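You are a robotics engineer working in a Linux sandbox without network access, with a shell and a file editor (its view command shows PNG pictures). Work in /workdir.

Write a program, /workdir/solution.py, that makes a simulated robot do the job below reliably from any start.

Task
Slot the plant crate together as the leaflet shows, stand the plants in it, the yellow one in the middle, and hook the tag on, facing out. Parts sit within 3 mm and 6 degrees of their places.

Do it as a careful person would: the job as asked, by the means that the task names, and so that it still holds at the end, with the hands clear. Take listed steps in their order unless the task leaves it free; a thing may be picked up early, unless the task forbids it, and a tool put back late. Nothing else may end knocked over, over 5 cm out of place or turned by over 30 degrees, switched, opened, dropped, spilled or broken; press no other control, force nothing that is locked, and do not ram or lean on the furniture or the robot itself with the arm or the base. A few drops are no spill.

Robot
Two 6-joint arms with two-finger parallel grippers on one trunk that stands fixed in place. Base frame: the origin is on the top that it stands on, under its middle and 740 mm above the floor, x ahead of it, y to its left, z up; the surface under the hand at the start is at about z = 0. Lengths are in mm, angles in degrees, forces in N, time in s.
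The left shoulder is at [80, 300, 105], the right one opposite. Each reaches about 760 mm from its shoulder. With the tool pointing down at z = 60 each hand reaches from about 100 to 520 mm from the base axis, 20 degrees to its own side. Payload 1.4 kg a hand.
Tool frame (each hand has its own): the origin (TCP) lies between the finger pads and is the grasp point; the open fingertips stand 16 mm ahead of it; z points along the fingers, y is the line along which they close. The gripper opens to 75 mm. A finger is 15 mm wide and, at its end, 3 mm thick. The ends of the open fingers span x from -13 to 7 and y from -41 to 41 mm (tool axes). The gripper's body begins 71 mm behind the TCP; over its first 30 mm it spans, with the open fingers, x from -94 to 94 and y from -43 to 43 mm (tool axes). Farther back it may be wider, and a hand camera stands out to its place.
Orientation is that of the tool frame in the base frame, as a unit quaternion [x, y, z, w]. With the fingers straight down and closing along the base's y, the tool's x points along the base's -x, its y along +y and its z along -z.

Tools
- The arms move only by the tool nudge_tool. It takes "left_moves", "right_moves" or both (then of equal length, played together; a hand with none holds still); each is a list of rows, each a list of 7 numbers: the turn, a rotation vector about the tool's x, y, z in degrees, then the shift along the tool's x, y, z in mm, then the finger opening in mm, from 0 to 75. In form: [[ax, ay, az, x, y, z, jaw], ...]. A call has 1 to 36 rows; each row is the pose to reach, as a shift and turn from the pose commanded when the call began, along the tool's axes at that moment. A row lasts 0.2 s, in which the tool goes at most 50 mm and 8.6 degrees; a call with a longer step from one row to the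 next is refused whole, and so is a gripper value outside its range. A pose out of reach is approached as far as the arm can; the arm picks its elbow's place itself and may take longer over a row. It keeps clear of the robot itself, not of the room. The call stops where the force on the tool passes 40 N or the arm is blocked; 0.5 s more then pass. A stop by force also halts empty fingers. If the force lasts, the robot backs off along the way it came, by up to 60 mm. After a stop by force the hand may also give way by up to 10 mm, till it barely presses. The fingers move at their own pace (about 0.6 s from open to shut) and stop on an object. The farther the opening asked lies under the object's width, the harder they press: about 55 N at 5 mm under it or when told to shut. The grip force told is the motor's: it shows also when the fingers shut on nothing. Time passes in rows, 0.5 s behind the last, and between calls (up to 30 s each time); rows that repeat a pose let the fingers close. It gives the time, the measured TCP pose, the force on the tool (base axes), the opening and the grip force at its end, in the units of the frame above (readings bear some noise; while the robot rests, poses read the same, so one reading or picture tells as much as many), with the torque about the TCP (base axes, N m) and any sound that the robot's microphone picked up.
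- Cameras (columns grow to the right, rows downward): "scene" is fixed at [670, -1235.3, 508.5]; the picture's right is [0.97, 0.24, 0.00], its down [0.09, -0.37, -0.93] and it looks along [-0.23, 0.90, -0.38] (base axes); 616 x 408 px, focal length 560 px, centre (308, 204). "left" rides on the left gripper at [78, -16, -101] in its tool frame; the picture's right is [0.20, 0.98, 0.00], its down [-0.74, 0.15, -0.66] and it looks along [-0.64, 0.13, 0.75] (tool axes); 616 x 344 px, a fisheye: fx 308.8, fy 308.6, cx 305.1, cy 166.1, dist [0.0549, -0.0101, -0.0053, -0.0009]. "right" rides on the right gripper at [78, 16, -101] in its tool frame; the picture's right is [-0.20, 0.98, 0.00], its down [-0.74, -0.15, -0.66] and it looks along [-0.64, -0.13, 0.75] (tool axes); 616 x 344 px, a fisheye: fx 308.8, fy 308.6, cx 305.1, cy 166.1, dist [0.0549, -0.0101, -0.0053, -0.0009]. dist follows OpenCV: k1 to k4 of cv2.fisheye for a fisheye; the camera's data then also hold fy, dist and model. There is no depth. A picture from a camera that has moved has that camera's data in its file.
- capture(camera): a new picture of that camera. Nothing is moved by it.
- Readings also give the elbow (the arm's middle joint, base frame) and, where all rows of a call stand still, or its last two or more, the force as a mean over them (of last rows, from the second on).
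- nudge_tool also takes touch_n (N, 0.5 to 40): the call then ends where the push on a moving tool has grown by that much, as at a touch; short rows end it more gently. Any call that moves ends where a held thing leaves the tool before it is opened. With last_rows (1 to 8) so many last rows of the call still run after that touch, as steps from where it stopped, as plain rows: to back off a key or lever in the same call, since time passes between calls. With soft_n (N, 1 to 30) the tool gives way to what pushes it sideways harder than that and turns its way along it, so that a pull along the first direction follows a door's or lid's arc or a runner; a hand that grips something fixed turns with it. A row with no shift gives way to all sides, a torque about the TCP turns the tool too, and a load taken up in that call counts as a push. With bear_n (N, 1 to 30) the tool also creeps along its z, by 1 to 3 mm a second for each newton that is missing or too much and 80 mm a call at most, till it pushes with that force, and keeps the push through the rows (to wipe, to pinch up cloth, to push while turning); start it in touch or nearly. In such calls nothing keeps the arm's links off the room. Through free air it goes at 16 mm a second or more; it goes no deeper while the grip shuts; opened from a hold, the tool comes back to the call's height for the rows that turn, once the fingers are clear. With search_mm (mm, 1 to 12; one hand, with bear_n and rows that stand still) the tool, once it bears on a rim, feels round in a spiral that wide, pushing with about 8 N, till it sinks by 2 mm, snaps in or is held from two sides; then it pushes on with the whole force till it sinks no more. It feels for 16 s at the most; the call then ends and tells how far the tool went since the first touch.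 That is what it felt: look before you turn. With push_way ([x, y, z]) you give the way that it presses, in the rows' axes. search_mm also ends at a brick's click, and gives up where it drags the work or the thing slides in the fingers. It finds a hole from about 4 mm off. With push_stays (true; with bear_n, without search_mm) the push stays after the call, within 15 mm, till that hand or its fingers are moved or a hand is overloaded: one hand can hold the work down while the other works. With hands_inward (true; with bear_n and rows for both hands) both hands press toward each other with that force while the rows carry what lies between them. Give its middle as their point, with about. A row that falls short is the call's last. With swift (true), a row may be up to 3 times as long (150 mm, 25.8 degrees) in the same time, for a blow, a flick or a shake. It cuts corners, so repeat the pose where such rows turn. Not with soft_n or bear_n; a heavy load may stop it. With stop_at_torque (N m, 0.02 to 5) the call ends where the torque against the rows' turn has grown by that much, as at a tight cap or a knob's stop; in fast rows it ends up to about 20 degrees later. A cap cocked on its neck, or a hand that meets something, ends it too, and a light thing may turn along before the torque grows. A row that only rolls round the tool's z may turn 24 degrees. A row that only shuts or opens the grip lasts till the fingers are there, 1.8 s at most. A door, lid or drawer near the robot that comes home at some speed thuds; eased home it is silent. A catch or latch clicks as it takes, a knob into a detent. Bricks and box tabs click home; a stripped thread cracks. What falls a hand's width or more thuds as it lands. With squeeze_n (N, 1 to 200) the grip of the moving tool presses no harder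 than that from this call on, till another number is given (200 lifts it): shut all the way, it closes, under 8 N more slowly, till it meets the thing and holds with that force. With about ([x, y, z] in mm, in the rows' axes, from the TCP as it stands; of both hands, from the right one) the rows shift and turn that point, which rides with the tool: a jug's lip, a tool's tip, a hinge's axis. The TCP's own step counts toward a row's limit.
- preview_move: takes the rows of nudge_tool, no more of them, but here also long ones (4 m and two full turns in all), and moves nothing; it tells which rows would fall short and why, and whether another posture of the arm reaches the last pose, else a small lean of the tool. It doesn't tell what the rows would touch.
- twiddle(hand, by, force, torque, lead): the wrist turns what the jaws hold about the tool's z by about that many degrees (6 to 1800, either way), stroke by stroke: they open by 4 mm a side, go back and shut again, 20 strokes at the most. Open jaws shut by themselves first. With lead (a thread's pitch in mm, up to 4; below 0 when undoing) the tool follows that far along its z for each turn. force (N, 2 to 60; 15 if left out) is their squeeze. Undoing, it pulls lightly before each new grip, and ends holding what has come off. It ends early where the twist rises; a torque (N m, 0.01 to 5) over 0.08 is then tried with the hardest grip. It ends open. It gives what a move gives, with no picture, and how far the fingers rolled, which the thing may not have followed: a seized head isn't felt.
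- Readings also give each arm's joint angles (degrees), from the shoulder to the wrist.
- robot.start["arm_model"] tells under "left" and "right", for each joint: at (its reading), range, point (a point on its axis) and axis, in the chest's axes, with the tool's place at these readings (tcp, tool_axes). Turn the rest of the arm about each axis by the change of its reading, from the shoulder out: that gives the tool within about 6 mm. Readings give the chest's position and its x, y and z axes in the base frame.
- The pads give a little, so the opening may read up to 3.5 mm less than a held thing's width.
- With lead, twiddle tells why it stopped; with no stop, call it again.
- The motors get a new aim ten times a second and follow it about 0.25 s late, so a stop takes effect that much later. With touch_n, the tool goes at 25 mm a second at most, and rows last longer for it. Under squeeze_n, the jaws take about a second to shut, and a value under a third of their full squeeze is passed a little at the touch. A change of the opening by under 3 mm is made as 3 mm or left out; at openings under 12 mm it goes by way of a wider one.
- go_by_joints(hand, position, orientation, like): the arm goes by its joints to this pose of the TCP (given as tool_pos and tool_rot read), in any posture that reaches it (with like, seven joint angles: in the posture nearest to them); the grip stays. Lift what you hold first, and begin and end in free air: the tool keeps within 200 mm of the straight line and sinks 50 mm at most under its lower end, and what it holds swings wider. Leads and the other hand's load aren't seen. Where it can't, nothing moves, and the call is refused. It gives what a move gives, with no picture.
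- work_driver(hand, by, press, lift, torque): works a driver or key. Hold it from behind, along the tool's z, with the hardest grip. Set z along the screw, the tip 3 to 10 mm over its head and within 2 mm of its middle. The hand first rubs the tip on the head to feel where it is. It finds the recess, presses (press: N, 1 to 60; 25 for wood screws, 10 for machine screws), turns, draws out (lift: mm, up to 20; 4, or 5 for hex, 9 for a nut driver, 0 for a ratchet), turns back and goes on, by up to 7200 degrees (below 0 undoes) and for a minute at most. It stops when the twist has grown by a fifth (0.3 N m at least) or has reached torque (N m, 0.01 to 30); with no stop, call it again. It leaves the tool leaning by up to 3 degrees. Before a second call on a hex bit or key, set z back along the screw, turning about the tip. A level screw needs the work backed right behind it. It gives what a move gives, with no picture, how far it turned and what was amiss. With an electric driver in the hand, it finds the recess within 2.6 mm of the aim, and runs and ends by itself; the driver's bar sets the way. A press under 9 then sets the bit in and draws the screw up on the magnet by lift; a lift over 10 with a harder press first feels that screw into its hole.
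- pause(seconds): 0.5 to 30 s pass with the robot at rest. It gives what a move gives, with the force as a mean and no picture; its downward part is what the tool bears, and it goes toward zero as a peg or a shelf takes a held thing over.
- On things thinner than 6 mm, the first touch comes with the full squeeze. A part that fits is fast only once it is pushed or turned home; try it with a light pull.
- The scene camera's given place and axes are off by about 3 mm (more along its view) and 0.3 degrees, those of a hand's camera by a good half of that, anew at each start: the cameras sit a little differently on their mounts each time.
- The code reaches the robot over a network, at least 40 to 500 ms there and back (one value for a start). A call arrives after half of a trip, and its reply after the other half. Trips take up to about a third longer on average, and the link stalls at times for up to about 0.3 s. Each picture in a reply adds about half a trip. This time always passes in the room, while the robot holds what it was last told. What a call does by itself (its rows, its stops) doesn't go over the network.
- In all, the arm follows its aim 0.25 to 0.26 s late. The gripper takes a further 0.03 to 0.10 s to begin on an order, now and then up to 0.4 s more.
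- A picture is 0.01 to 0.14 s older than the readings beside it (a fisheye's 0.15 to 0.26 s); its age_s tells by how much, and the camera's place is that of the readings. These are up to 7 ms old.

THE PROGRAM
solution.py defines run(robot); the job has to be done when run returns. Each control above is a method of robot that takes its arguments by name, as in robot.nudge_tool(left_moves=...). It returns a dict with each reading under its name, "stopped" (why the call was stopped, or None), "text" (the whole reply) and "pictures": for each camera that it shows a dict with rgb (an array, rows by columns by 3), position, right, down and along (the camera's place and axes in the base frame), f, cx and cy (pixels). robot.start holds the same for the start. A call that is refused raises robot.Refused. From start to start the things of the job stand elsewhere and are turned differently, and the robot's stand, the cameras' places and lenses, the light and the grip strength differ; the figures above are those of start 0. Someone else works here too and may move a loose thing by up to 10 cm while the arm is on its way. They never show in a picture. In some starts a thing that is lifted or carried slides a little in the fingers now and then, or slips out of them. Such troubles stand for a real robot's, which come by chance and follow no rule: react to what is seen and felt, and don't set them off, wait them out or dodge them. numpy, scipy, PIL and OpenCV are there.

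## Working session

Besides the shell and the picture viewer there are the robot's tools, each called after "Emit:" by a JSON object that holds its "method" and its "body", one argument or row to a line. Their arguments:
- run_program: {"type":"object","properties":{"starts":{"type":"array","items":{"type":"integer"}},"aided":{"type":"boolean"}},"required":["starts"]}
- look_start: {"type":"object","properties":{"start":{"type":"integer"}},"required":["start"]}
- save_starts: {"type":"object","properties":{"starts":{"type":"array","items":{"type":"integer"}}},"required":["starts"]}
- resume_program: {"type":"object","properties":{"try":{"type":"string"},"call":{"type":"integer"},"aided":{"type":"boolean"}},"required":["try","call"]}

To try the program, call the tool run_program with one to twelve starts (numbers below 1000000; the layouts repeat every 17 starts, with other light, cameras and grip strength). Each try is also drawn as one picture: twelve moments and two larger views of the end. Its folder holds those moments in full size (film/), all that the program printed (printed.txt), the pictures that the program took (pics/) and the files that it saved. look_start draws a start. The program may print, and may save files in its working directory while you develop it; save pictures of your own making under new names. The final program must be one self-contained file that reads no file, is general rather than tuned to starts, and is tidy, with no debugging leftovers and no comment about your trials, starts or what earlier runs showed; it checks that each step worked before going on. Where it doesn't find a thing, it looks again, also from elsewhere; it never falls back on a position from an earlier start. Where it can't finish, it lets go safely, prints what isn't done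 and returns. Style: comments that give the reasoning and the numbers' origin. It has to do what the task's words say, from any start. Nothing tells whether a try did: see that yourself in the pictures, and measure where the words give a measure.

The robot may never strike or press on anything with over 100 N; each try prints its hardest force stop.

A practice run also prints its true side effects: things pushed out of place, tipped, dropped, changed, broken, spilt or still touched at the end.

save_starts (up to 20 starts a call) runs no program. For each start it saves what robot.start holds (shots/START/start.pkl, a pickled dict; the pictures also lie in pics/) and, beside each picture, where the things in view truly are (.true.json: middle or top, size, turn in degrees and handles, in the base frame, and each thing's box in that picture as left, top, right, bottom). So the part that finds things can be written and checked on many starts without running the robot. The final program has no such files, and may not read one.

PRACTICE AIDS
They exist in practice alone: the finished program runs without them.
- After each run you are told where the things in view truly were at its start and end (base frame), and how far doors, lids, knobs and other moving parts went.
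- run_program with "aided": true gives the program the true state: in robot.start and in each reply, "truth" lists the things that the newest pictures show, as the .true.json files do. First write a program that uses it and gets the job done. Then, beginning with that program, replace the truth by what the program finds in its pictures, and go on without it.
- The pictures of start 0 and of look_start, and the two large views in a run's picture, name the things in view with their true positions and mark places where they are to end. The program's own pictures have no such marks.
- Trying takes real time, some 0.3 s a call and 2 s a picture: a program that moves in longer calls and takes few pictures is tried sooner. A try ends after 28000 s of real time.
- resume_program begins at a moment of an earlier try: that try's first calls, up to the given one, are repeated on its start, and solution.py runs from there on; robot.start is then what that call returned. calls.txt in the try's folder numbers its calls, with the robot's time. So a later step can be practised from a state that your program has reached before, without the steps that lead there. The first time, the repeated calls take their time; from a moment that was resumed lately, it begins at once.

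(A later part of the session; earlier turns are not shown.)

```bash
cd /workdir && cat src/e_job.py
```

```text
# ---------------------------------------------------------------- the job

CRAMPED = 35.  # the cost of a pose in which the hand has 2 mm of air on two sides
HOPELESS = 4 * CRAMPED
SEATED = (1, 1, 1, 1, 1, 2.5)  # how far a piece that went home may be from its place


class Seat:
    """A place in the crate, and the piece that has been fitted there."""

    def __init__(self, kind, at, after=(), blossom=None):
        self.kind, self.at, self.after, self.blossom, self.piece = kind, at, after, blossom, None
        self.hover = 80 - at[2, 3] if kind is POT else kind.rims[0] + 7  # a pot has to pass the posts

    def home(self):
        """Where the piece belongs on the floor, given how the pieces that bear it really stand."""
        if self.kind in (LONG, END):
            a, b = (seat.piece.at for seat in self.after)
            ends = []
            for post, other in (a, b), (b, a):
                bottoms = apply(post, [(5.9, GROOVE_OFFSET, POST_HEIGHT), (GROOVE_OFFSET, 5.9, POST_HEIGHT)])
                ends.append(bottoms[norm(bottoms - other[:3, 3], axis=1).argmin()])
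            dx, dy, _ = ends[0] - ends[1]
            return flat(*np.mean(ends, 0)[:2], np.degrees(np.arctan2(dy, dx)), FLOOR_TOP)
        if self.kind is TAG:
            top = apply(self.after[0].piece.at, [(0, 0, SLAT_HEIGHT)])[0]
            return flat(0, top[1], 0, top[2])
        return self.at


def crate_seats():
    """In the leaflet's order; the crate's front is its -y side."""
    posts = [Seat(POST, flat(x, y, yaw, FLOOR_TOP)) for x, y, yaw in MORTISES]
    longs = [Seat(LONG, flat(0, y, 0, FLOOR_TOP), after) for y, after in ((47.5, posts[::2]), (-47.5, posts[1::2]))]
    ends = [Seat(END, flat(x, 0, 90, FLOOR_TOP), after) for x, after in ((114.5, posts[:2]), (-114.5, posts[2:]))]
    # The near hole is the tightest for the hand, so it gets the nearest plant, which is held most steeply.
    pots = [Seat(POT, flat(x, 0, 0, POT_HOLE_BOTTOM), blossom=pink if x else yellow) for x in POT_HOLES]
    return posts + longs + ends + pots + [Seat(TAG, flat(0, -47.5, 0, FLOOR_TOP + SLAT_HEIGHT), longs[1:])]


class Job:
    # Survey rings: radius, height and tilt of the hand.  The first shows nearly all within reach.
    RINGS = (250, 180, 13), (180, 150, 0), (330, 200, 22)

    def __init__(self, robot):
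        def pieces(kind, places):
            return [Piece(kind.shape, at, kind) for at in places]

        kit = [('crate floor', [Piece(floor_shape())]),
               ('timber board', [Piece(rack_shape())] + pieces(POST, POST_SOCKETS)
                + pieces(LONG, LONG_HOLDERS) + pieces(END, END_HOLDERS)),
               ('plant board', [Piece(tray_shape())] + pieces(TAG, [TAG_ON_STAND]))]
        kit += [(name + ' plant', pieces(POT, [np.eye(4)])) for name in ('pink', 'yellow', 'other pink')]
        kit += [('loose part', []) for _ in POST_SOCKETS]
        self.things = [Thing(name, slice(Belief.THINGS + 3 * i, Belief.THINGS + 3 * i + 3), parts)
                       for i, (name, parts) in enumerate(kit)]
        (self.floor, self.rack, self.tray), self.plants, self.spares = self.things[:3], self.things[3:6], self.things[6:]
        self.blossom = {plant.pieces[0]: b for plant, b in zip(self.plants, (pink, yellow, pink))}
        self.seats = crate_seats()
        self.hand = Hand(robot, len(self.things))
        self.arm, self.belief = self.hand.arm, self.hand.belief
        self.held = self.grip = self.goal = None  # the piece in the fingers, how it is held, and its seat
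        self.gripped = 0.  # the opening at which it was taken
        self.origin = None  # the thing that it stood on, and its place there
        self.lost = None  # a piece that has fallen, the point where that was noticed, and its origin
        self.rng = np.random.default_rng(0)

    # ------------------------------------------------------------ the map

    def bodies(self):
        return [(p, self.belief.place(t) @ p.at) for t in self.things if t.known for p in t.pieces]

    def space(self, *without):
        return Space(self.hand, self.bodies(), without)

    def in_the_way(self, camera, pieces):
        """All else that may hide the pieces, in that camera's frame."""
        bodies = self.bodies() + ([(self.held, self.belief.tool() @ self.belief.in_hand())] if self.held else [])
        return [(p.shape, inv(camera) @ T) for p, T in bodies if p not in pieces]

    def hand_skin(self, opening):
        if not self.held:
            return skin(opening)
        load = self.held.shape.skin()
        return skin(self.grip.width, np.c_[apply(self.belief.in_hand(), load[:, :3]), load[:, 3]])

    # ------------------------------------------------------------ moving

    def aimed(self):
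        return self.arm.forward(self.hand.command + self.belief.offset)

    def route(self, start, end, opening, ground=0.):
        return self.space().route(start, end, self.hand_skin(opening), self.rng, ground)

    def travel(self, T, opening=None):
        """Up to cruising height and over to the point of it that is nearest to T."""
        hand = self.hand
        opening = hand.jaw if opening is None else opening
        space, points = self.space(), self.hand_skin(max(opening, hand.jaw))
        first, last = (hand.joints(space.above(P, points)) for P in (self.aimed(), T))
        if norm(first - hand.command) > .5:
            hand.play(hand.rows(self.route(hand.command, first, hand.jaw), 20))
        hand.play(hand.rows(self.route(first, last, opening, CRUISE - 18)), None if self.held else opening)

    def move(self, T):
        self.hand.play(self.hand.rows(self.route(self.hand.command, self.hand.joints(T), self.hand.jaw), 20))

    def approach(self, T, away):
        """From cruising height, or from near by, to T along the line from T + away."""
        start = self.hand.joints(shifted(T, away))
        self.hand.ease(T, away, self.route(self.hand.command, start, self.hand.jaw)[:-1])

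    # ------------------------------------------------------------ looking

    def match(self, view, pieces, where, least, doubts):
        """Whether the picture shows the pieces at where(x), or None if too little of them is in view.

        Each of the doubts lets more of the state give way.  They are tried in turn till the
        outline fits well, and a bolder one has to fit clearly better to be believed.
        """
        belief, best = self.belief, None
        others = self.in_the_way(belief.camera(), pieces)
        for rank, doubt in enumerate(doubts):
            for slot, spread in doubt:
                belief.loosen(slot, spread)
            prior = belief.expect(where)
            match = track(view, pieces, prior[0], prior[2], others, self.rng)
            if match.seen < least and not rank:
                return None
            score = match.share - .07 * rank
            if match.seen >= least and self.credible(view, match, pieces[0], others) and (not best or score > best[0]):
                best = score, belief.P.copy(), prior, match
            if best and best[0] > .8 - .07 * rank:
                break
        if best:
            _, belief.P, prior, match = best
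            belief.update(*prior, match)
            for piece, at in zip(pieces, match.places):
                piece.at = at
        return bool(best)

    def credible(self, view, match, piece, others):
        if piece.kind is POT and piece is not self.held:  # the pots are all alike
            if (blooms(view, match.T, self.blossom[piece]) is False
                    or any(shape is POT.shape and norm((T - match.T)[:3, 3]) < 40 for shape, T in others)):
                return False
        # A board that is off by one socket still has over half of its many edges in place.
        return match.share > (.68 if match.seen > 300 else .58) and match.surprise < 35

    def see(self, view, thing, least=None):
        """A loose thing creeps when it is touched; at second thought, it or the arm's errors have jumped."""
        doubts = [[(thing.slot, (.5, .5, .15))], [(thing.slot, (4, 4, 1.2)), (Belief.OFFSET, (0, *5 * [.4]))]]
        return self.match(view, thing.pieces, lambda x: self.belief.place(thing, x), least or thing.ample, doubts)

    def see_held(self, view):
        """The pads fix a flat part sideways, but between them it can slide and swing."""
        rock = .5 if self.held.kind is POT else .03
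        doubts = [[(Belief.GRIP, spread)] for spread in (
            (.5, rock / 2, .5, rock, .5, rock), (3, .1, 3, .7, 4, .5), (6, .1, 9, .7, 15, .5))]
        return self.match(view, [self.held], lambda x: self.belief.tool(x) @ self.belief.in_hand(x), 25, doubts)

    def look(self):
        view = self.hand.look()
        if self.held:
            if not self.holds():
                raise Retry('a %s has slipped' % self.held.kind.name)
            self.see_held(view)
        return view

    def look_at(self, point):
        """A picture that has the point just over the fingertips, taken from well above the work."""
        ways = np.array(list(itertools.product(range(0, 45, 5), range(230, 500, 30))))
        poses = np.array([aim(point, self.arm.bearing(point), tilt) @ pose(position=-far * SIGHT - CAMERA[:3, 3])
                          for tilt, far in ways])
        opening = self.hand.jaw if self.held else 75
        points = self.hand_skin(opening)
        cost = (self.space().cost(poses, points) + ways @ (.1, .1)
                + np.maximum(CRUISE + 25 - lowest(poses, points), 0))
        self.travel(poses[cost.argmin()], opening)
        return self.look()

    def observe(self, thing):
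        """Take a picture and bring the held part and the thing up to date."""
        view = self.look()
        if self.see(view, thing, 25) is False:  # its place is known closely, so a corner of it will do
            raise Moved(thing)
        return view

    def inspect(self, thing, piece):
        """Look over the thing before reaching in: from near by, the camera sees little of it."""
        view = self.look_at((self.belief.place(thing) @ piece.at)[:3, 3] * (1, 1, 0) + 30 * UP)
        if not self.see(view, thing):
            raise Moved(thing)
        group = (self.tray, *self.plants)
        for other in group if thing in group else ():
            if other.pieces and other is not thing:
                self.see(view, other)
        return view

    def refit(self, view, piece, spread, thing=None):
        """Measure how one piece sits in the crate: whether it was found, or None if it hardly shows."""
        camera = self.belief.camera()
        frame = inv(camera) @ self.belief.place(thing or self.floor)
        match = track(view, [Piece(piece.shape)], frame @ piece.at, np.diag(np.square(spread)),
                      self.in_the_way(camera, [piece]), self.rng)
        if match.seen >= 20 and match.share >= .55:
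            piece.at = inv(frame) @ match.T
            return True
        if piece.kind is POT:  # the slats hide the pot, but not its flowers
            return blooms(view, frame @ piece.at, self.blossom[piece])
        return None if match.seen < 30 else False

    def find_grooves(self, view, thing, post):
        """A post that has been on its side may be a quarter turn off on the map."""
        camera = self.belief.camera()
        frame, others = inv(camera) @ self.belief.place(thing), self.in_the_way(camera, [post])
        post.settle(max((post.at @ yaw for yaw in yaws(90)), key=lambda at: track(
            view, [Piece(post.shape)], frame @ at, np.eye(6), others, self.rng).evidence))

    def sweep(self, ring, bearings):
        """Pictures from along a ring round the arm's base, with the joint readings of each."""
        radius, height, tilt = ring
        poses = [aim(self.arm.around(b, radius, height), b, tilt) for b in bearings]
        self.travel(poses[0], 75)
        shots = []
        for T in poses:
            self.hand.play(self.hand.rows([self.hand.joints(T)]))
            shots.append((self.hand.look(), self.belief.q))
        return shots

    def cameras(self, shots):
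        mount = CAMERA @ twist(self.belief.x[Belief.MOUNT])
        return [(view, self.arm.forward(q + self.belief.offset) @ mount) for view, q in shots]

    def locate(self, thing, shots, centre, reach):
        """Search the pictures for the thing, and put it on the map if its outline fits somewhere."""
        shots = self.cameras(shots)
        plan, best = Plan(shots, centre, reach), (0, None, None)
        if thing in self.plants:
            taken = [T[:2, 3] for p, T in self.bodies() if p.kind is POT and p not in thing.pieces]
            guesses = [g for g in plan.plants(self.blossom[thing.pieces[0]])
                       if all(norm(g[:2] - t) > 45 for t in taken)][:3]
        else:
            guesses = plan.outlines(thing.pieces)
        spread = np.diag(np.square([12, 12, 2, .6, .6, 2]))
        for guess in guesses:
            z = self.ground_at(guess[:2]) if thing in self.plants else 0.
            place = flat(*guess, z)
            sights = [(view, camera, inv(camera) @ place, self.in_the_way(camera, thing.pieces))
                      for view, camera in shots]
            sights.sort(key=lambda s: -Samples(s[0], posed(thing.pieces, s[2]), s[3]).weight.sum() / norm(s[2][:3, 3]))
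            for view, camera, expected, others in sights[:2]:
                match = track(view, thing.pieces, expected, spread, others, self.rng)
                if match.seen > thing.ample and match.share > max(.6, best[0]):
                    best = match.share, camera @ match.T, z
        if best[0]:
            _, T, thing.z = best
            yaw = yaw_of(T)
            if thing is self.floor:  # the same both ways round: its front is the side the kit is laid out to
                front = yaw_of(self.belief.place(self.floor if thing.known else self.rack))
                if len(thing.pieces) < 12:
                    yaw = front + (yaw - front + 90) % 180 - 90
            # At this low angle, a degree of doubt in the camera's pitch is 3 % of the distance.
            out = (T[:3, 3] - self.arm.base) * (1, 1, 0)
            self.belief.reset(thing.slot, (*T[:2, 3], yaw), (.015 * norm(out), .015 * norm(out), 2))
            self.belief.P[thing.slot, thing.slot] += np.outer(.03 * out, .03 * out)
            thing.known = True
        return bool(best[0])

    def locate_lying(self, thing, shots, centre, reach):
        """The same for a part that has fallen over: every way of lying is tried on each patch of its colour."""
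        piece = thing.pieces[0]
        fallen, bare, shots = FALLEN[piece.kind], [Piece(piece.shape)], self.cameras(shots)
        parts = [(p.shape, T) for p, T in self.bodies() if p.kind and p is not piece]
        plan = Plan([(view.without([(s, inv(camera) @ T) for s, T in parts]), camera) for view, camera in shots],
                    centre, reach)
        ways = [shifted(way, (BOARD_TOP - lowest(way, piece.shape.skin())) * UP) for way in fallen.attitudes]
< truncated lines 279-493 >
...    return self.set_down()
        self.inspect(self.floor, self.floor.pieces[0])
        if not self.goal:
            return self.perch()
        grasp = inv(self.belief.in_hand())[None]
        seat, cost, turns = min(((seat, *self.rate_seat(seat, grasp)) for seat in seats),
                                key=lambda r: r[1][0] - 20 * (r[0] is self.goal))
        if kind is POT and cost[0] > CRAMPED and (grasp[0, 2, 2] > -.8 or np.isinf(cost[0])):
            return self.set_down()
        if np.isinf(cost[0]):
            raise GiveUp('the %s cannot be brought to its place' % kind.name)
        height = self.insert(seat, turns[0])
        seat.piece = piece
        piece.settle(seat.home() @ turns[0])
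        self.floor.pieces.append(piece)
        self.let_go()
        if not self.refit(self.observe(self.floor), piece, SEATED) or height > 2.5:
            self.confirm(self.inspect(self.floor, piece), piece, height > 2.5 and kind is not POT)

    def confirm(self, view, piece, doubtful=False):
        """A piece of the crate that is seen out of its place has to be taken again."""
        if not doubtful and self.refit(view, piece, SEATED) is not False:
            return
        found = self.refit(view, piece, (3, 3, 15, 4, 4, 6))
        error = untwist(inv(piece.rest) @ piece.at)
        if found and norm(error[:3]) < 3 and norm(error[3:]) < 6:  # the task's tolerances
            return
        for seat in self.seats:
            if seat.piece is piece:
                seat.piece = None
        piece.settle(piece.at)
        if not found:
            self.floor.pieces.remove(piece)
            self.lost = piece, (self.belief.place(self.floor) @ piece.at)[:3, 3], (self.floor, piece.at)
        raise Retry('a %s is not in its place' % piece.kind.name)

    def insert(self, seat, turned):
        """Peck at the rim, lightly, till the part goes in; then press it home.

        Sliding about on the rim would only rock the posts.  So after each miss the hand
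        rises, corrects what the picture showed, and comes down again.
        """
        kind, hand, belief = seat.kind, self.hand, self.belief
        foot = flat(z=kind.foot)

        def tool_for(x, y, yaw, height):
            return belief.place(self.floor) @ seat.home() @ turned @ flat(x, y, yaw, height) @ inv(belief.in_hand())

        def measure():
            """x, y, yaw and height of the part's foot against its home."""
            self.observe(self.floor)
            E = inv(belief.place(self.floor) @ seat.home() @ turned @ foot) @ belief.tool() @ belief.in_hand() @ foot
            return np.array([E[0, 3], E[1, 3], yaw_of(E), E[2, 3]])

        def margin(error):
            """Positive where the part would go in."""
            across = np.abs(error[..., 1]) + kind.play[2] * np.abs(np.radians(error[..., 2]))
            return np.minimum(kind.play[0] - np.abs(error[..., 0]), kind.play[1] - across)

        # What the camera may have got wrong, weighted by how well it explains the misses so far.
        # A fifth of the guesses are far out, for when an outline has caught a wrong edge.
        biases = self.rng.normal(size=(750, 3)) * kind.doubt * np.repeat((1, 3), (600, 150))[:, None]
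        odds = np.ones(len(biases))

        def chances(error):
            return np.clip(.5 + margin(error[..., None, :3] + biases), 0, 1)

        def descend(error):
            for rim in kind.rims:
                hand.slide(-(error[3] - rim + 6) * UP, 2)
                error = measure()
                if error[3] > rim - 3:
                    break
            return error

        entry, hover = kind.rims[0], seat.hover
        self.travel(tool_for(0, 0, 0, hover + 14))
        measure()
        for _ in range(3):
            self.approach(tool_for(0, 0, 0, hover), 14 * UP)
            error = measure()
            hand.learn(belief.tool())
            if kind is not POT or margin(error) > -2.5:
                break
        wish, patience = np.zeros(3), 0
        for count in range(24):
            hand.ease(tool_for(*wish, entry + 3.5), (hover - entry + 7) * UP)
            before = measure()
            hand.learn(belief.tool(), max(1 / (count + 1.4), .35))  # a running mean
            patience += 1
            if chances(before) @ odds < (.8 - .1 * patience) * (chances(wish) @ odds):
                continue
            error = descend(before)
            if error[3] < kind.rims[-1] - 3:
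                break
            odds *= 1 - .85 * chances(before)
            wish, patience = -biases[(chances(-biases) @ odds).argmax()], 0
        else:
            raise Retry('the %s does not go in' % kind.name)
        # The arm gives about 0.6 N for each mm that the command lies beyond the seat.  Where it is
        # blocked it slides off sideways, so the push ends there: the part drops the last bit by itself.
        for beyond in (2,) if kind is POT else (3, 6, 6, 6):
            hand.slide(-(error[3] + beyond) * UP, 6)
            error = measure()
            if error[3] < 1.5 or norm(error[:2]) > 4:
                break
        if error[3] > 8:
            raise Retry('the %s does not go home' % kind.name)
        return max(error[3], 0)

    def spot(self, T, space, air):
        """The held part's pose T let down to the ground, if that is even there and it has that much air."""
        load = self.held.shape.skin()
        grounds = {self.ground_at(point[:2]) for point in apply(T, load[:, :3])}
        place = shifted(T, (max(grounds) - lowest(T, load)) * UP)
        if len(grounds) == 1 and space.gaps(shifted(place, 25 * UP), load).min() > air:
            return place

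    def free_place(self, attitude, radii, sides):
        """The best free place for the held part in that attitude, turned by one of sides from the arm's bearing."""
        kind, grip, space, grasp = self.held.kind, self.grip, self.space(), inv(self.belief.in_hand())
        # The table is only sure to be there between the arm's base and the kit.
        right = min(map(self.arm.bearing, apply(self.belief.place(self.tray), self.tray.pieces[0].shape.points)))
        best = HOPELESS, None
        for bearing, radius, side in itertools.product(np.arange(right - 8, 20, 8), radii, sides):
            place = self.spot(flat(*self.arm.around(bearing, radius, 0)[:2], bearing + side) @ attitude, space, 22)
            if place is None:
                continue
            cost, turns = self.rate(grip, place, grasp[None], space, grip.opening, 30 * UP)
            cost = cost[0] + norm(place[:3, 3] - self.belief.tool()[:3, 3]) / 50
            if attitude[2, 2] < .7 and cost < best[0]:
                again = FALLEN[kind].grip
                cost += self.rate(again, place, again.grasps[again.costs < DETOUR], space, again.opening, 30 * UP)[0].min()
            if cost < best[0]:
                best = cost, place @ turns[0]
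        return best[1]

    def set_down(self):
        """Stand the held part on a free spot, where it can be taken again from above.

        If it is held too flat for that, lay it crosswise near the base: there the wrist leans far both ways.
        """
        kind, belief, grasp = self.held.kind, self.belief, inv(self.belief.in_hand())
        upright = flat(yaw=np.degrees(np.arctan2(grasp[0, 1], grasp[1, 1])))  # the fingers close along y
        options = [(upright, range(330, 500, 30), (0,)), (upright, (240, 280, 320), (-90, 90))]
        if kind in FALLEN:
            lying = LAID if kind in (LONG, END) else pose(turn([0, -90 * np.sign(grasp[2, 0]), 0])) @ upright
            options.append((lying, (240, 280, 320, 360), (-90, -60, 60, 90)))
        for option in options:
            place = self.free_place(*option)
            if place is not None:
                break
        else:
            raise GiveUp('there is no room to set the %s down' % kind.name)
        self.travel(shifted(place, 25 * UP) @ grasp)
        self.see(self.look(), self.tray)
        self.approach(shifted(place, -5 * UP) @ inv(belief.in_hand()), 30 * UP)
        self.release(place)

    def perch(self):
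        """Lay a slat that is held by its edges on top of a post: there the fingers can get under it."""
        belief, piece, faces = self.belief, self.held, self.held.kind.grip
        floor, space, grasp = belief.place(self.floor), self.space(), inv(belief.in_hand())[None]
        onward = np.min([self.rate_seat(seat, faces.grasps)[0] for seat in self.open_seats(piece.kind)], 0)
        options = []
        for post, yaw in itertools.product(self.floor.of(POST), yaws(15)):
            at = post.at @ yaw @ flat(y=-6, z=POST_HEIGHT + 3) @ LAID  # its middle stays 6 mm inside the post's top
            cost, turns = self.rate(self.grip, floor @ at, grasp, space, self.grip.release, 30 * UP)
            again = self.rate(faces, floor @ at, faces.grasps, space, faces.opening, 25 * UP)[0]
            options.append((cost[0] + (again + faces.costs + onward).min(), at, turns[0]))
        cost, at, turned = min(options, key=lambda option: option[0])
        if cost > HOPELESS:
            raise GiveUp('there is no room to take the %s by its faces' % piece.kind.name)

        def tool_for(height):
            return shifted(belief.place(self.floor) @ at @ turned, height * UP) @ inv(belief.in_hand())

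        self.travel(tool_for(25))
        self.observe(self.floor)
        self.approach(tool_for(5), 20 * UP)
        self.observe(self.floor)
        self.hand.learn(belief.tool())
        self.approach(tool_for(-3), 20 * UP)
        piece.settle(at)
        self.floor.pieces.append(piece)
        self.let_go()
        self.confirm(self.inspect(self.floor, piece), piece)
        piece.settle(piece.at)

    def vacant(self, piece):
        return next(t for t in (self.plants if piece.kind is POT else self.spares) if not t.pieces)

    def release(self, place):
        """Let go of the held part, which stays by itself about at that place."""
        T = self.belief.tool() @ self.belief.in_hand()
        self.enter(self.vacant(self.held), self.held, pose(place[:3, :3], (*T[:2, 3], place[2, 3])))
        self.let_go()

    def save_plant(self):
        """The pot has slid down and hangs by its flowers: stand it up, right here if there is room."""
        belief = self.belief
        belief.grasp = inv(belief.tool()) @ shifted(belief.tool() @ belief.in_hand(), -22 * UP)
        belief.reset(Belief.GRIP, 0, (6, 2, 6, 3, 6, 3))
        self.gripped = self.hand.width
        self.look()
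        T = belief.tool() @ belief.in_hand()
        place = self.spot(flat(*T[:2, 3], yaw_of(T)), self.space(), 4)
        if place is None:
            return self.set_down()
        self.hand.slide((place[2, 3] - T[2, 3] - 2) * UP, 4)
        self.release(place)

    def recover(self):
        """Put the lost piece back on the map: it may have dropped into its holder again."""
        piece, point, (thing, at) = self.lost
        piece.settle(at)
        if thing.pieces and piece.kind is not POT:
            view = self.look_at((self.belief.place(thing) @ at)[:3, 3] * (1, 1, 0) + 30 * UP)
            if not self.see(view, thing):
                raise Moved(thing)
            if self.refit(view, piece, (8, 1, .5, 2, .5, 1), thing):
                piece.settle(at @ flat(x=(inv(at) @ piece.at)[0, 3]))
                thing.pieces.append(piece)
                self.lost = None
                return
        if piece.kind not in FALLEN:
            raise GiveUp('the %s has fallen where it cannot be taken by its hook' % piece.kind.name)
        thing, self.lost = self.vacant(piece), None
        self.enter(thing, piece, flat(*point[:2], 0, self.ground_at(point[:2])))
        raise Moved(thing)

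    def withdraw(self):
        """Out of whatever the hand is in, the way it came."""
        T = self.belief.tool()
        if self.held:
            self.hand.set_jaw(0)  # if the part has slipped, the fingers may still be closing
        if self.held and not self.holds():
            if self.held.kind is POT and self.hand.width > 25:
                return self.save_plant()
            self.lost, self.held = (self.held, (T @ self.belief.in_hand())[:3, 3], self.origin), None
        low = lowest(T, self.hand_skin(self.hand.jaw)[-len(self.held.shape.skin()) if self.held else 0:])
        if low < 80:
            self.hand.relax()
            self.hand.slide((85 - low) * UP if self.held else -45 * T[:3, 2])

    # ------------------------------------------------------------ the whole

    def step(self):
        """Fit the next part in the leaflet's order."""
        kind = self.held.kind if self.held else next(seat.kind for seat in self.seats if not seat.piece)
        if not self.held:
            sources = self.sources(kind)
            for thing, piece in sources:
                if thing in self.spares:
                    view = self.inspect(thing, piece)
                    if kind is POST:
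                        self.find_grooves(view, thing, piece)
            if kind in (POT, TAG):
                self.inspect(*sources[0])
            *pick, self.goal = self.choose(kind)
            self.take(*pick)
        self.put()

    def do(self):
        self.survey()
        attempts, missing = collections.Counter(), None
        while True:
            done = sum(bool(seat.piece) for seat in self.seats)
            attempts[done] += 1
            if attempts[done] > 14:
                raise GiveUp('too many attempts at one part')
            try:
                if missing:
                    self.find_again(missing)
                    missing = None
                if self.lost:
                    self.recover()
                if done == len(self.seats):
                    view = self.inspect(self.floor, self.floor.pieces[0])
                    for seat in self.seats:
                        self.confirm(view, seat.piece)
                    return
                self.step()
            except Retry as why:
                print('Trying again:', why)
                missing = why.thing if isinstance(why, Moved) else missing
                with contextlib.suppress(Retry):  # then the way up to cruising height has to do
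                    self.withdraw()

    def leave(self):
        """Set down what is still held, and take the hand away from the work."""
        with contextlib.suppress(Retry, GiveUp):
            if self.held:
                self.withdraw()
            if self.held:
                self.set_down()
        with contextlib.suppress(Retry):
            self.travel(aim(self.arm.around(-30, 250, 180), -30, 13), self.hand.jaw if self.held else 75)


def run(robot):
    job = Job(robot)
    try:
        job.do()
        print('The crate is built, planted and tagged.')
    except (GiveUp, Retry) as why:
        left = [seat.kind.name for seat in job.seats if not seat.piece]
        print('Stopped: %s.  Not done: %s.' % (why, ', '.join(left) or 'the last check'))
    job.leave()
```

```bash
cd /workdir && sed -n 275,497p src/e_job.py
```

```text
        parts = [(p.shape, T) for p, T in self.bodies() if p.kind and p is not piece]
        plan = Plan([(view.without([(s, inv(camera) @ T) for s, T in parts]), camera) for view, camera in shots],
                    centre, reach)
        ways = [shifted(way, (BOARD_TOP - lowest(way, piece.shape.skin())) * UP) for way in fallen.attitudes]

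        def clearness(shot, T):
            view, camera = shot
            samples = Samples(view, [(piece.shape, inv(camera) @ T)], self.in_the_way(camera, [piece]))
            return samples.weight.sum() / norm((camera - T)[:3, 3])

        def fitted(shot, T, spread):
            view, camera = shot
            match = track(view, bare, inv(camera) @ T, spread, self.in_the_way(camera, [piece]), self.rng)
            return match, camera @ match.T

        for patch in plan.patches(fallen.colour, fallen.patch):
            if self.space(piece).beyond(patch[:3, 3]) > 25:  # the leaflet shows such parts too
                continue
            shots.sort(key=lambda shot: -clearness(shot, patch @ ways[-1]))
            fits = [fitted(shots[0], patch @ way, np.diag(np.square([7, 7, 7, 9, 9, 8]))) for way in ways]
            fits.sort(key=lambda f: -f[0].evidence)
            # A second picture, from elsewhere, settles the distance and throws out chance matches.
            pairs = [(match, *fitted(shots[1], T, match.covariance + np.diag(np.square([2, 2, 2, 1, 1, 1]))))
                     for match, T in fits[:5]]
            first, second, T = max(pairs, key=lambda p: p[0].evidence + p[1].evidence)
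            if min(first.share, second.share) > .72 and min(first.seen, second.seen) > 30:
                self.enter(thing, piece, T)
                return True
        return False

    def enter(self, thing, piece, T):
        """Put a part that is on its own on the map."""
        self.belief.reset(thing.slot, (*T[:2, 3], 0), (4, 4, 2))
        thing.z, thing.known, thing.pieces = T[2, 3], True, [piece]
        piece.settle(pose(T[:3, :3]))

    def ground_at(self, xy):
        local = np.abs(inv(self.belief.place(self.tray)) @ (*xy, 0, 1))
        return BOARD_TOP if self.tray.known and local[0] < 120 and local[1] < 150 else 0.

    def survey(self):
        bearings = np.arange(-60, 61, 15.)
        shots = self.sweep(self.RINGS[0], bearings)
        for ring in self.RINGS[1:]:
            bearings = bearings[::-1]
            shots += self.sweep(ring, bearings)
            if not self.rack.known:
                level_camera(self.belief, shots)
            for thing in self.rack, self.floor, self.tray, *self.plants:
                if not thing.known and (thing is self.rack or self.rack.known):
                    self.locate(thing, shots, self.arm.around(0, 350, 0), 520)
            if all(thing.known for thing in self.things if thing.pieces):
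                return
        raise GiveUp('not found: ' + ', '.join(t.name for t in self.things if t.pieces and not t.known))

    def find_again(self, thing):
        """It may have been moved, or have fallen over: look from above, then from farther and farther round."""
        centre = self.belief.place(thing)[:3, 3] * (1, 1, 0)
        view = self.look_at(centre + 30 * UP)
        self.belief.loosen(thing.slot, (6, 6, 2))
        if self.see(view, thing):
            return
        if thing is self.floor and self.match(view, thing.pieces[:1], lambda x: self.belief.place(thing, x), 60, [[]]):
            for piece in thing.pieces[1:]:  # the floor has stayed, so something on it may not have
                self.confirm(view, piece)
        shots, piece = [(view, self.belief.q)], thing.pieces[0]

        def found(reach):
            if piece.kind is POT:
                piece.settle(np.eye(4))
            return (thing not in self.spares and self.locate(thing, shots, centre, reach)
                    or piece.kind in FALLEN and self.locate_lying(thing, shots, centre, reach))

        bearing = self.arm.bearing(centre)
        for side in -1, 1:
            shots.append((self.look_at(centre + turn([0, 0, bearing]) @ (-50, 70 * side, 30)), self.belief.q))
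        if found(200):
            return
        rings = sorted(self.RINGS, key=lambda ring: abs(ring[0] + 120 - norm(centre - self.arm.base)))
        for ring, span in zip(rings, (15, 30, 60)):
            shots += self.sweep(ring, np.unique(np.clip(bearing + np.arange(-span, span + 1, 15), -75, 65)))
            if found(320 + 3 * span):
                return
        raise GiveUp('the %s cannot be found' % thing.name)

    # ------------------------------------------------------------ choosing grasps

    def rate(self, grip, place, grasps, space, opening, lift, lean=0.):
        """Cost of each grasp on a part at that place, and the turn of the part that gives it."""
        rolls = np.unique([-lean, 0, lean])
        turns = np.array([T @ pose(turn([roll, 0, 0])) for T in grip.turns for roll in rolls])
        T = place @ turns[:, None] @ grasps
        cost = (space.cost(T, skin(opening)) + .5 * space.cost(backed(T, grip.run_in), skin(opening))
                + .5 * space.cost(shifted(T, lift), skin(grip.width)) + np.tile(abs(rolls), len(grip.turns))[:, None])
        return cost.min(0), turns[cost.argmin(0)]

    def rate_seat(self, seat, grasps):
        grip = seat.kind.grip
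        return self.rate(grip, self.belief.place(self.floor) @ seat.home(), grasps, self.space(),
                         grip.release, (seat.hover + 16) * UP)

    def rate_take(self, thing, piece, grip, space):
        lean = 3.5 * (piece.kind in (LONG, END) and thing is self.rack)  # a holder lets a slat lean by 5 degrees
        cost, turns = self.rate(grip, self.belief.place(thing) @ piece.at, grip.grasps, space, grip.opening,
                                self.way_out(thing, piece), lean)
        return cost + grip.costs, turns

    def way_out(self, thing, piece):
        """Up out of the holder; where that is free, also inward, as the arm reaches higher there."""
        kind, place = piece.kind, self.belief.place(thing) @ piece.at
        if thing is self.floor and not piece.lies:
            return (kind.rims[0] + 12) * UP
        inward = unit((self.arm.base - place[:3, 3]) * (1, 1, 0))
        free = {POT: 12 * inward, TAG: 22 * (inward @ place[:3, 0]) * place[:3, 0]}
        return kind.lift * UP + free.get(kind, 0)

    def open_seats(self, kind, piece=None):
        return [s for s in self.seats if s.kind is kind and not s.piece and all(a.piece for a in s.after)
                and (piece is None or s.blossom is self.blossom.get(piece))]

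    def sources(self, kind):
        """The pieces still to be fitted, each with the thing it is on, nearest first."""
        fitted = [s.piece for s in self.seats]
        return sorted(((t, p) for t in self.things for p in t.of(kind) if p not in fitted),
                      key=lambda s: norm((self.belief.place(s[0]) @ s[1].at)[:3, 3] - self.arm.base))

    def choose(self, kind):
        """The next piece, with the thing it is on, its grip, its turn, its grasp and its seat, if it can go there."""
        grip, sources, takes = kind.grip, [], []
        for thing, piece in self.sources(kind):
            take = self.rate_take(thing, piece, grip, self.space(piece))
            if not piece.lies or take[0].min() < HOPELESS:
                sources.append((thing, piece))
                takes.append(take)
                continue
            rescue = FALLEN[kind].grip
            cost, turns = self.rate_take(thing, piece, rescue, self.space(piece))
            if cost.min() < HOPELESS:  # else it may come free when its neighbours are gone
                return thing, piece, rescue, turns[cost.argmin()], rescue.grasps[cost.argmin()], None
        if not sources:
            raise GiveUp('a fallen %s is out of reach' % kind.name)
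        seats = self.open_seats(kind)
        puts = np.array([self.rate_seat(seat, grip.grasps)[0] for seat in seats])
        if kind is POT:
            # One that is too far for a grasp that also suits the crate is taken anyhow, and set down nearer.
            for (seat, put), (source, take) in itertools.product(zip(seats, puts), zip(sources, takes)):
                cost = take[0] + np.minimum(put, 2 * CRAMPED)
                if seat.blossom is self.blossom[source[1]] and cost.min() < HOPELESS:
                    return (*source, grip, take[1][cost.argmin()], grip.grasps[cost.argmin()], seat)
            raise GiveUp('no plant is within reach')
        # Each of the others must keep a seat that it can be taken to once its neighbours are gone.
        # One that is out of its holder goes first, as it is easily knocked over.
        cleared = self.space(*(p for _, p in sources))
        later = np.array([self.rate_take(t, p, grip, cleared)[0] for t, p in sources])[:, None] + puts
        now = np.array([take - HOPELESS * (t is not self.rack) for (t, _), (take, _) in zip(sources, takes)])[:, None] + puts
        later = np.minimum(later.min(2), 1000)
        total, i, j = min((now[i, j].min() + later[range(len(sources)), order].sum() - later[i, j], i, j)
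                          for order in itertools.permutations(range(len(seats)), len(sources))
                          for i, j in enumerate(order))
        if np.isinf(total):
            raise GiveUp('no grasp takes a %s to its place' % kind.name)
        best = now[i, j].argmin()
        return (*sources[i], grip, takes[i][1][best], grip.grasps[best], seats[j])

    # ------------------------------------------------------------ taking and putting

    def holds(self):
        return abs(self.hand.width - self.gripped) < 3

    def take(self, thing, piece, grip, turned, grasp):
        kind, hand, belief = piece.kind, self.hand, self.belief

        def target():
            return belief.place(thing) @ piece.at @ turned @ grasp

        self.travel(backed(target(), grip.run_in), grip.opening)
        if kind in (POT, TAG):  # small and far away: from cruising height the camera would see little of them
            self.move(backed(target(), grip.run_in))
        before = target()
        self.observe(thing)
        if norm((target() - before)[:3, 3]) > 30:
            raise Retry('the %s is not where it seemed' % thing.name)
        lift = self.way_out(thing, piece)
        self.move(backed(target(), grip.run_in))
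        hand.straight(target(), 5)
        self.observe(thing)
        if norm((target() - belief.tool())[:3, 3]) > 12:
            hand.balk(target(), 'the hand is not at the %s' % kind.name)
        # Shutting shakes the joints free of their friction, and the arm then settles on its command.
        hand.straight(target())
        hand.set_jaw(0, squeeze_n=grip.squeeze)
        hand.set_jaw(0)
        if abs(hand.width - grip.width + 1) > 3.5:  # the pads give by about a millimetre
            hand.set_jaw(grip.opening)
            hand.slide(-grip.run_in * belief.tool()[:3, 2])
            raise Retry('the fingers did not close on the %s' % kind.name)
        # The pads square the part up; along them it sits as far off as the hand was.
        miss = untwist(inv(target()) @ belief.tool())
        belief.grasp, self.held, self.grip, self.gripped = inv(grasp), piece, grip, hand.width
        belief.reset(Belief.GRIP, (-miss[0], 0, -miss[2], 0, -miss[4], 0), (1.5, .15, 1.5, .25, 1, .25))
        self.origin = thing, piece.rest
        thing.pieces.remove(piece)
        piece.settle(np.eye(4))
        belief.loosen(thing.slot, (2, 2, .5))
        hand.slide(lift)
        self.look()

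    def let_go(self):
        """Open and draw back; the held part has to be on the map by now."""
        self.held = None
        self.hand.relax()
        self.hand.set_jaw(self.grip.release, squeeze_n=200)
        self.hand.slide(-self.grip.run_in * self.belief.tool()[:3, 2])

    def put(self):
        piece, kind = self.held, self.held.kind
        seats = self.open_seats(kind, piece)
        if not seats or not self.goal and kind not in (LONG, END):
            return self.set_down()
        self.inspect(self.floor, self.floor.pieces[0])
        if not self.goal:
            return self.perch()
        grasp = inv(self.belief.in_hand())[None]
```

```bash
cd /workdir && cat src/d_search.py
```

```text
# ---------------------------------------------------------------- finding things

def level_camera(belief, shots):
    """Joint offsets from a sweep: both sight lines to a feature share a plane with the camera's way."""
    sift, matcher = cv2.SIFT_create(700), cv2.BFMatcher()
    features = [sift.detectAndCompute(cv2.cvtColor(v.rgb, cv2.COLOR_RGB2GRAY), v.free) for v, _ in shots]
    pairs = []
    for i, ((keys_a, a), (keys_b, b)) in enumerate(zip(features, features[1:])):
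        if len(keys_a) > 10 and len(keys_b) > 10:
            good = [m for m, n in matcher.knnMatch(a, b, k=2) if m.distance < .7 * n.distance]
            if len(good) > 10:
                pairs.append((i, shots[i][0].rays(np.array([keys_a[m.queryIdx].pt for m in good])),
                              shots[i + 1][0].rays(np.array([keys_b[m.trainIdx].pt for m in good]))))
    q = np.array([q for _, q in shots])
    mean, spread = belief.offset.copy(), np.sqrt(np.diag(belief.P)[belief.OFFSET])

    def misses(offset):
        C = belief.arm.forward(q + offset) @ CAMERA
        result = [(offset - mean) / spread]
        for i, a, b in pairs:
            way, a, b = C[i + 1, :3, 3] - C[i, :3, 3], a @ C[i, :3, :3].T, b @ C[i + 1, :3, :3].T
            angle = np.degrees((unit(np.cross(way, a)) * b).sum(1))
            # False matches are capped, and a pair counts as 3 readings good to 0.1 degrees,
            # because all its features share the noise of the joint readings.
            result.append(.4 * np.arctan(angle / .4) / .1 * np.sqrt(3 / len(a)))
        return np.concatenate(result)

    result = least_squares(misses, mean)
    belief.reset(belief.OFFSET, result.x, np.full(6, .15))
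    belief.P[belief.OFFSET, belief.OFFSET] += inv(result.jac.T @ result.jac)


class Plan:
    """Pictures laid over each other on a grid, as seen from above at a chosen height."""
    STEP = 4.

    def __init__(self, shots, centre, reach):
        self.shots = shots
        ticks = np.arange(-reach, reach + 1, self.STEP)
        self.grid = np.stack(np.meshgrid(centre[0] + ticks, centre[1] + ticks, [0.], indexing='ij'), -1)[:, :, 0]

    def layer(self, z, read, unseen):
        """Mean over the pictures of read(view, camera rotation, points, row, column)."""
        total, count = .2 * unseen, .2
        for view, camera in self.shots:
            points = apply(inv(camera), self.grid + z * UP).astype(np.float32)
            row, column, shows = view.cells(view.project(points))
            weight = shows * np.minimum(1, (300 / norm(points, axis=-1)) ** 2)  # near pictures are sharper
            total, count = total + weight * read(view, camera[:3, :3], points, row, column), count + weight
        return (total / count).astype(np.float32)

    def edges(self, z):
        angles = np.arange(DIRECTIONS) * np.pi / DIRECTIONS
        tangents = np.c_[np.cos(angles), np.sin(angles), 0 * angles]
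        edges = self.layer(z, lambda view, R, points, row, column: view.edge_maps(1)[
            view.direction(points, (tangents @ R)[:, None, None].astype(np.float32)), row, column], .1)
        return edges - cv2.GaussianBlur(edges.mean(0), (0, 0), 4)  # else clutter fits any outline

    def colour(self, z, mask):
        return self.layer(z, lambda view, R, points, row, column: cv2.GaussianBlur(
            mask(*np.moveaxis(view.image, -1, 0)).astype(np.float32), (0, 0), 2)[row, column], .3)

    def peaks(self, score, count):
        """Grid cells of the highest scores, 20 mm apart at least."""
        score = score.copy()
        for _ in range(count):
            cell = np.unravel_index(score.argmax(), score.shape)
            yield cell
            score[norm(self.grid - self.grid[cell], axis=-1) < 20] = -np.inf

    def outlines(self, pieces):
        """Likely x, y, yaw of the pieces, by sliding their upper edges over the grid at every turn."""
        rows = []
        for piece in pieces:
            shape = piece.shape
            points, tangents = apply(piece.at, shape.points), shape.tangents @ piece.at[:3, :3].T
            upper = (np.abs(tangents[:, 2]) < .1) & (shape.points[:, 2] > shape.points[:, 2].min() + 1)
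            if not shape.is_round:
                rows.append(np.c_[points, np.arctan2(tangents[:, 1], tangents[:, 0]), shape.weight][upper])
        rows = np.vstack(rows)
        total = np.cumsum(np.sqrt(rows[:, 4]))
        x, y, z, angle, _ = rows[np.searchsorted(total, np.linspace(0, total[-1] * .999, 220))].T
        z = 2 * np.rint(z / 2)
        pad, size = int(np.hypot(x, y).max() / self.STEP) + 2, len(self.grid)
        layers = {h: np.pad(self.edges(h), ((0, 0), (pad, pad), (pad, pad)))
                  for h in np.unique(z)}
        best, best_yaw = np.zeros((size, size)), np.zeros((size, size))
        for yaw in range(-180, 180, 3):
            cells = np.rint(apply(flat(yaw=yaw), np.c_[x, y, z]) / self.STEP).astype(int) + pad
            directions = np.rint((angle + np.radians(yaw)) / np.pi * DIRECTIONS).astype(int) % DIRECTIONS
            score = np.zeros((size, size), np.float32)
            for (i, j, _), h, d in zip(cells, z, directions):
                score += layers[h][d, i:i + size, j:j + size]
            best_yaw[score > best] = yaw
            best = np.maximum(best, score)
        return [(*self.grid[cell][:2], best_yaw[cell]) for cell in self.peaks(best, 5)]

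    def plants(self, blossom):
        """Likely places of plants: blossom 80 mm over the table with terracotta under it."""
        score = self.colour(80, blossom) * (self.colour(20, terracotta) + .1) * (self.colour(45, terracotta) + .1)
        score = cv2.GaussianBlur(score, (0, 0), 2)
        return [(*self.grid[cell][:2], 0) for cell in self.peaks(score, 10) if score[cell] > .05]

    def patches(self, colour, size):
        """Likely places of a patch of that colour, length and width, about as high as a part that lies."""
        layer = self.colour(BOARD_TOP + 10, colour)
        ticks = np.arange(-32, 33) * self.STEP
        window = np.stack(np.meshgrid(ticks, ticks, [0.], indexing='ij'), -1)[:, :, 0]
        scores = []
        for yaw in range(0, 180, 6):
            out = (np.abs(apply(flat(yaw=-yaw), window)[..., :2]) - np.divide(size, 2)).max(-1)
            inside, border = out < 0, (out >= 0) & (out < 10)
            scores.append(cv2.filter2D(layer, -1, inside / inside.sum() - .5 * border / border.sum()))
        best, turns = np.max(scores, 0), 6 * np.argmax(scores, 0)
        return [flat(*self.grid[cell][:2], turns[cell]) for cell in self.peaks(best, 4) if best[cell] > .25]


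# Ratios of the channels, so that they hold in any light; pale wood has blue above half its green.
def pink(r, g, b):
    return (r > 2 * g) & (b > g) & (r > 1.3 * b) & (r > 30)


def yellow(r, g, b):
    return (b < .38 * g) & (g > .58 * r) & (r > g) & (r > 50)


def terracotta(r, g, b):
    return (g > .3 * r) & (g < .62 * r) & (b < .9 * g) & (r > 30)


def green(r, g, b):
    return (g > 1.1 * r) & (g > 1.1 * b)


def reddish(r, g, b):
    """Posts and pots: clearly redder than the table, which is most of the wood in any picture."""
    ratio = (r + 5) / (g + 5)
    return ratio > 1.11 * np.median(ratio[r > b])


def blooms(view, T, blossom):
    """Whether that colour shows over a pot at T (camera frame); None if it is out of view or behind the pot."""
    points = np.array(list(itertools.product(range(-15, 16, 5), range(-15, 16, 5), (75, 85))))
    row, column, shows = view.cells(view.project(apply(T, points)))
    if shows.mean() > .7 and inv(T)[2, 3] > 0:
        return bool(blossom(*view.image[row, column][shows].T).mean() > .08)



# ---------------------------------------------------------------- parts that have fallen over

DETOUR = 50.  # the cost of setting a part down once more
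MIDDLE = flat(z=25)  # of a post, a slat or a pot
LAID = pose(turn([90, 0, 0])) @ inv(MIDDLE)  # a slat on its face, about its middle; its upper edge is at -y
TOPPLED = pose(turn([0, 90, 0])) @ inv(MIDDLE)  # a post or a pot on its side


@dataclass
class Fallen:
    """How a part that lies is found and taken."""
    colour: callable
    patch: tuple     # its length and width from above
    attitudes: list  # that it may have on a patch that runs along x
    grip: Grip


def by_sides(kind, heights, headings, shorts):
    """The usual grip, but the fingers stop short of the part's axis, or they would meet the table."""
    options = []
    for z, heading, short in itertools.product(heights, headings, shorts):
        for tilt in (*range(-120, -39, 10), *range(50, 141, 10)):
            T = backed(aim((0, 0, z), heading, tilt), short)
            sunk = kind.foot + 8 - lowest(T, skin(kind.grip.width))  # into the table, were the part stood up
            options.append((T, short + (DETOUR + sunk / 5) * (sunk > 0)))
    return replace(kind.grip, choices=options)


def fallen_slat(length):
    """It may lean on something.  It is taken across its width, with the fingertips just off what it lies on."""
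    attitudes = [yaw @ pose(turn([roll, 0, 0])) @ inv(MIDDLE) for yaw in yaws(180) for roll in (0, 30, 55, 75, 90)]
    turns = [MIDDLE @ pose(turn([0, flip, 0])) @ inv(MIDDLE) @ yaw for flip in (0, 180) for yaw in yaws(180)]
    options = [(inv(LAID) @ backed(aim((x, 0, z + abs(tilt) / 11), 0, tilt), 16), abs(x) / 4 + abs(tilt) + 15 * (z + 2.5))
               for x in np.linspace(-.3, .3, 5) * length for z in (-2.5, -1) for tilt in range(-20, 21, 10)]
    return Fallen(green, (length, SLAT_HEIGHT), attitudes, Grip(SLAT_HEIGHT, 62, 62, 200, 25, turns, options))


FALLEN = {POST: Fallen(reddish, (66, 24), [yaw @ TOPPLED @ roll for yaw in yaws(180) for roll in yaws(90)],
                       by_sides(POST, (44, 30, 14), (0, 90, 180, 270), (8, 11))),
          POT: Fallen(reddish, (50, 46), [yaw @ TOPPLED for yaw in yaws(30)], by_sides(POT, (45,), (0,), (3, 8))),
          LONG: fallen_slat(210), END: fallen_slat(76)}
```

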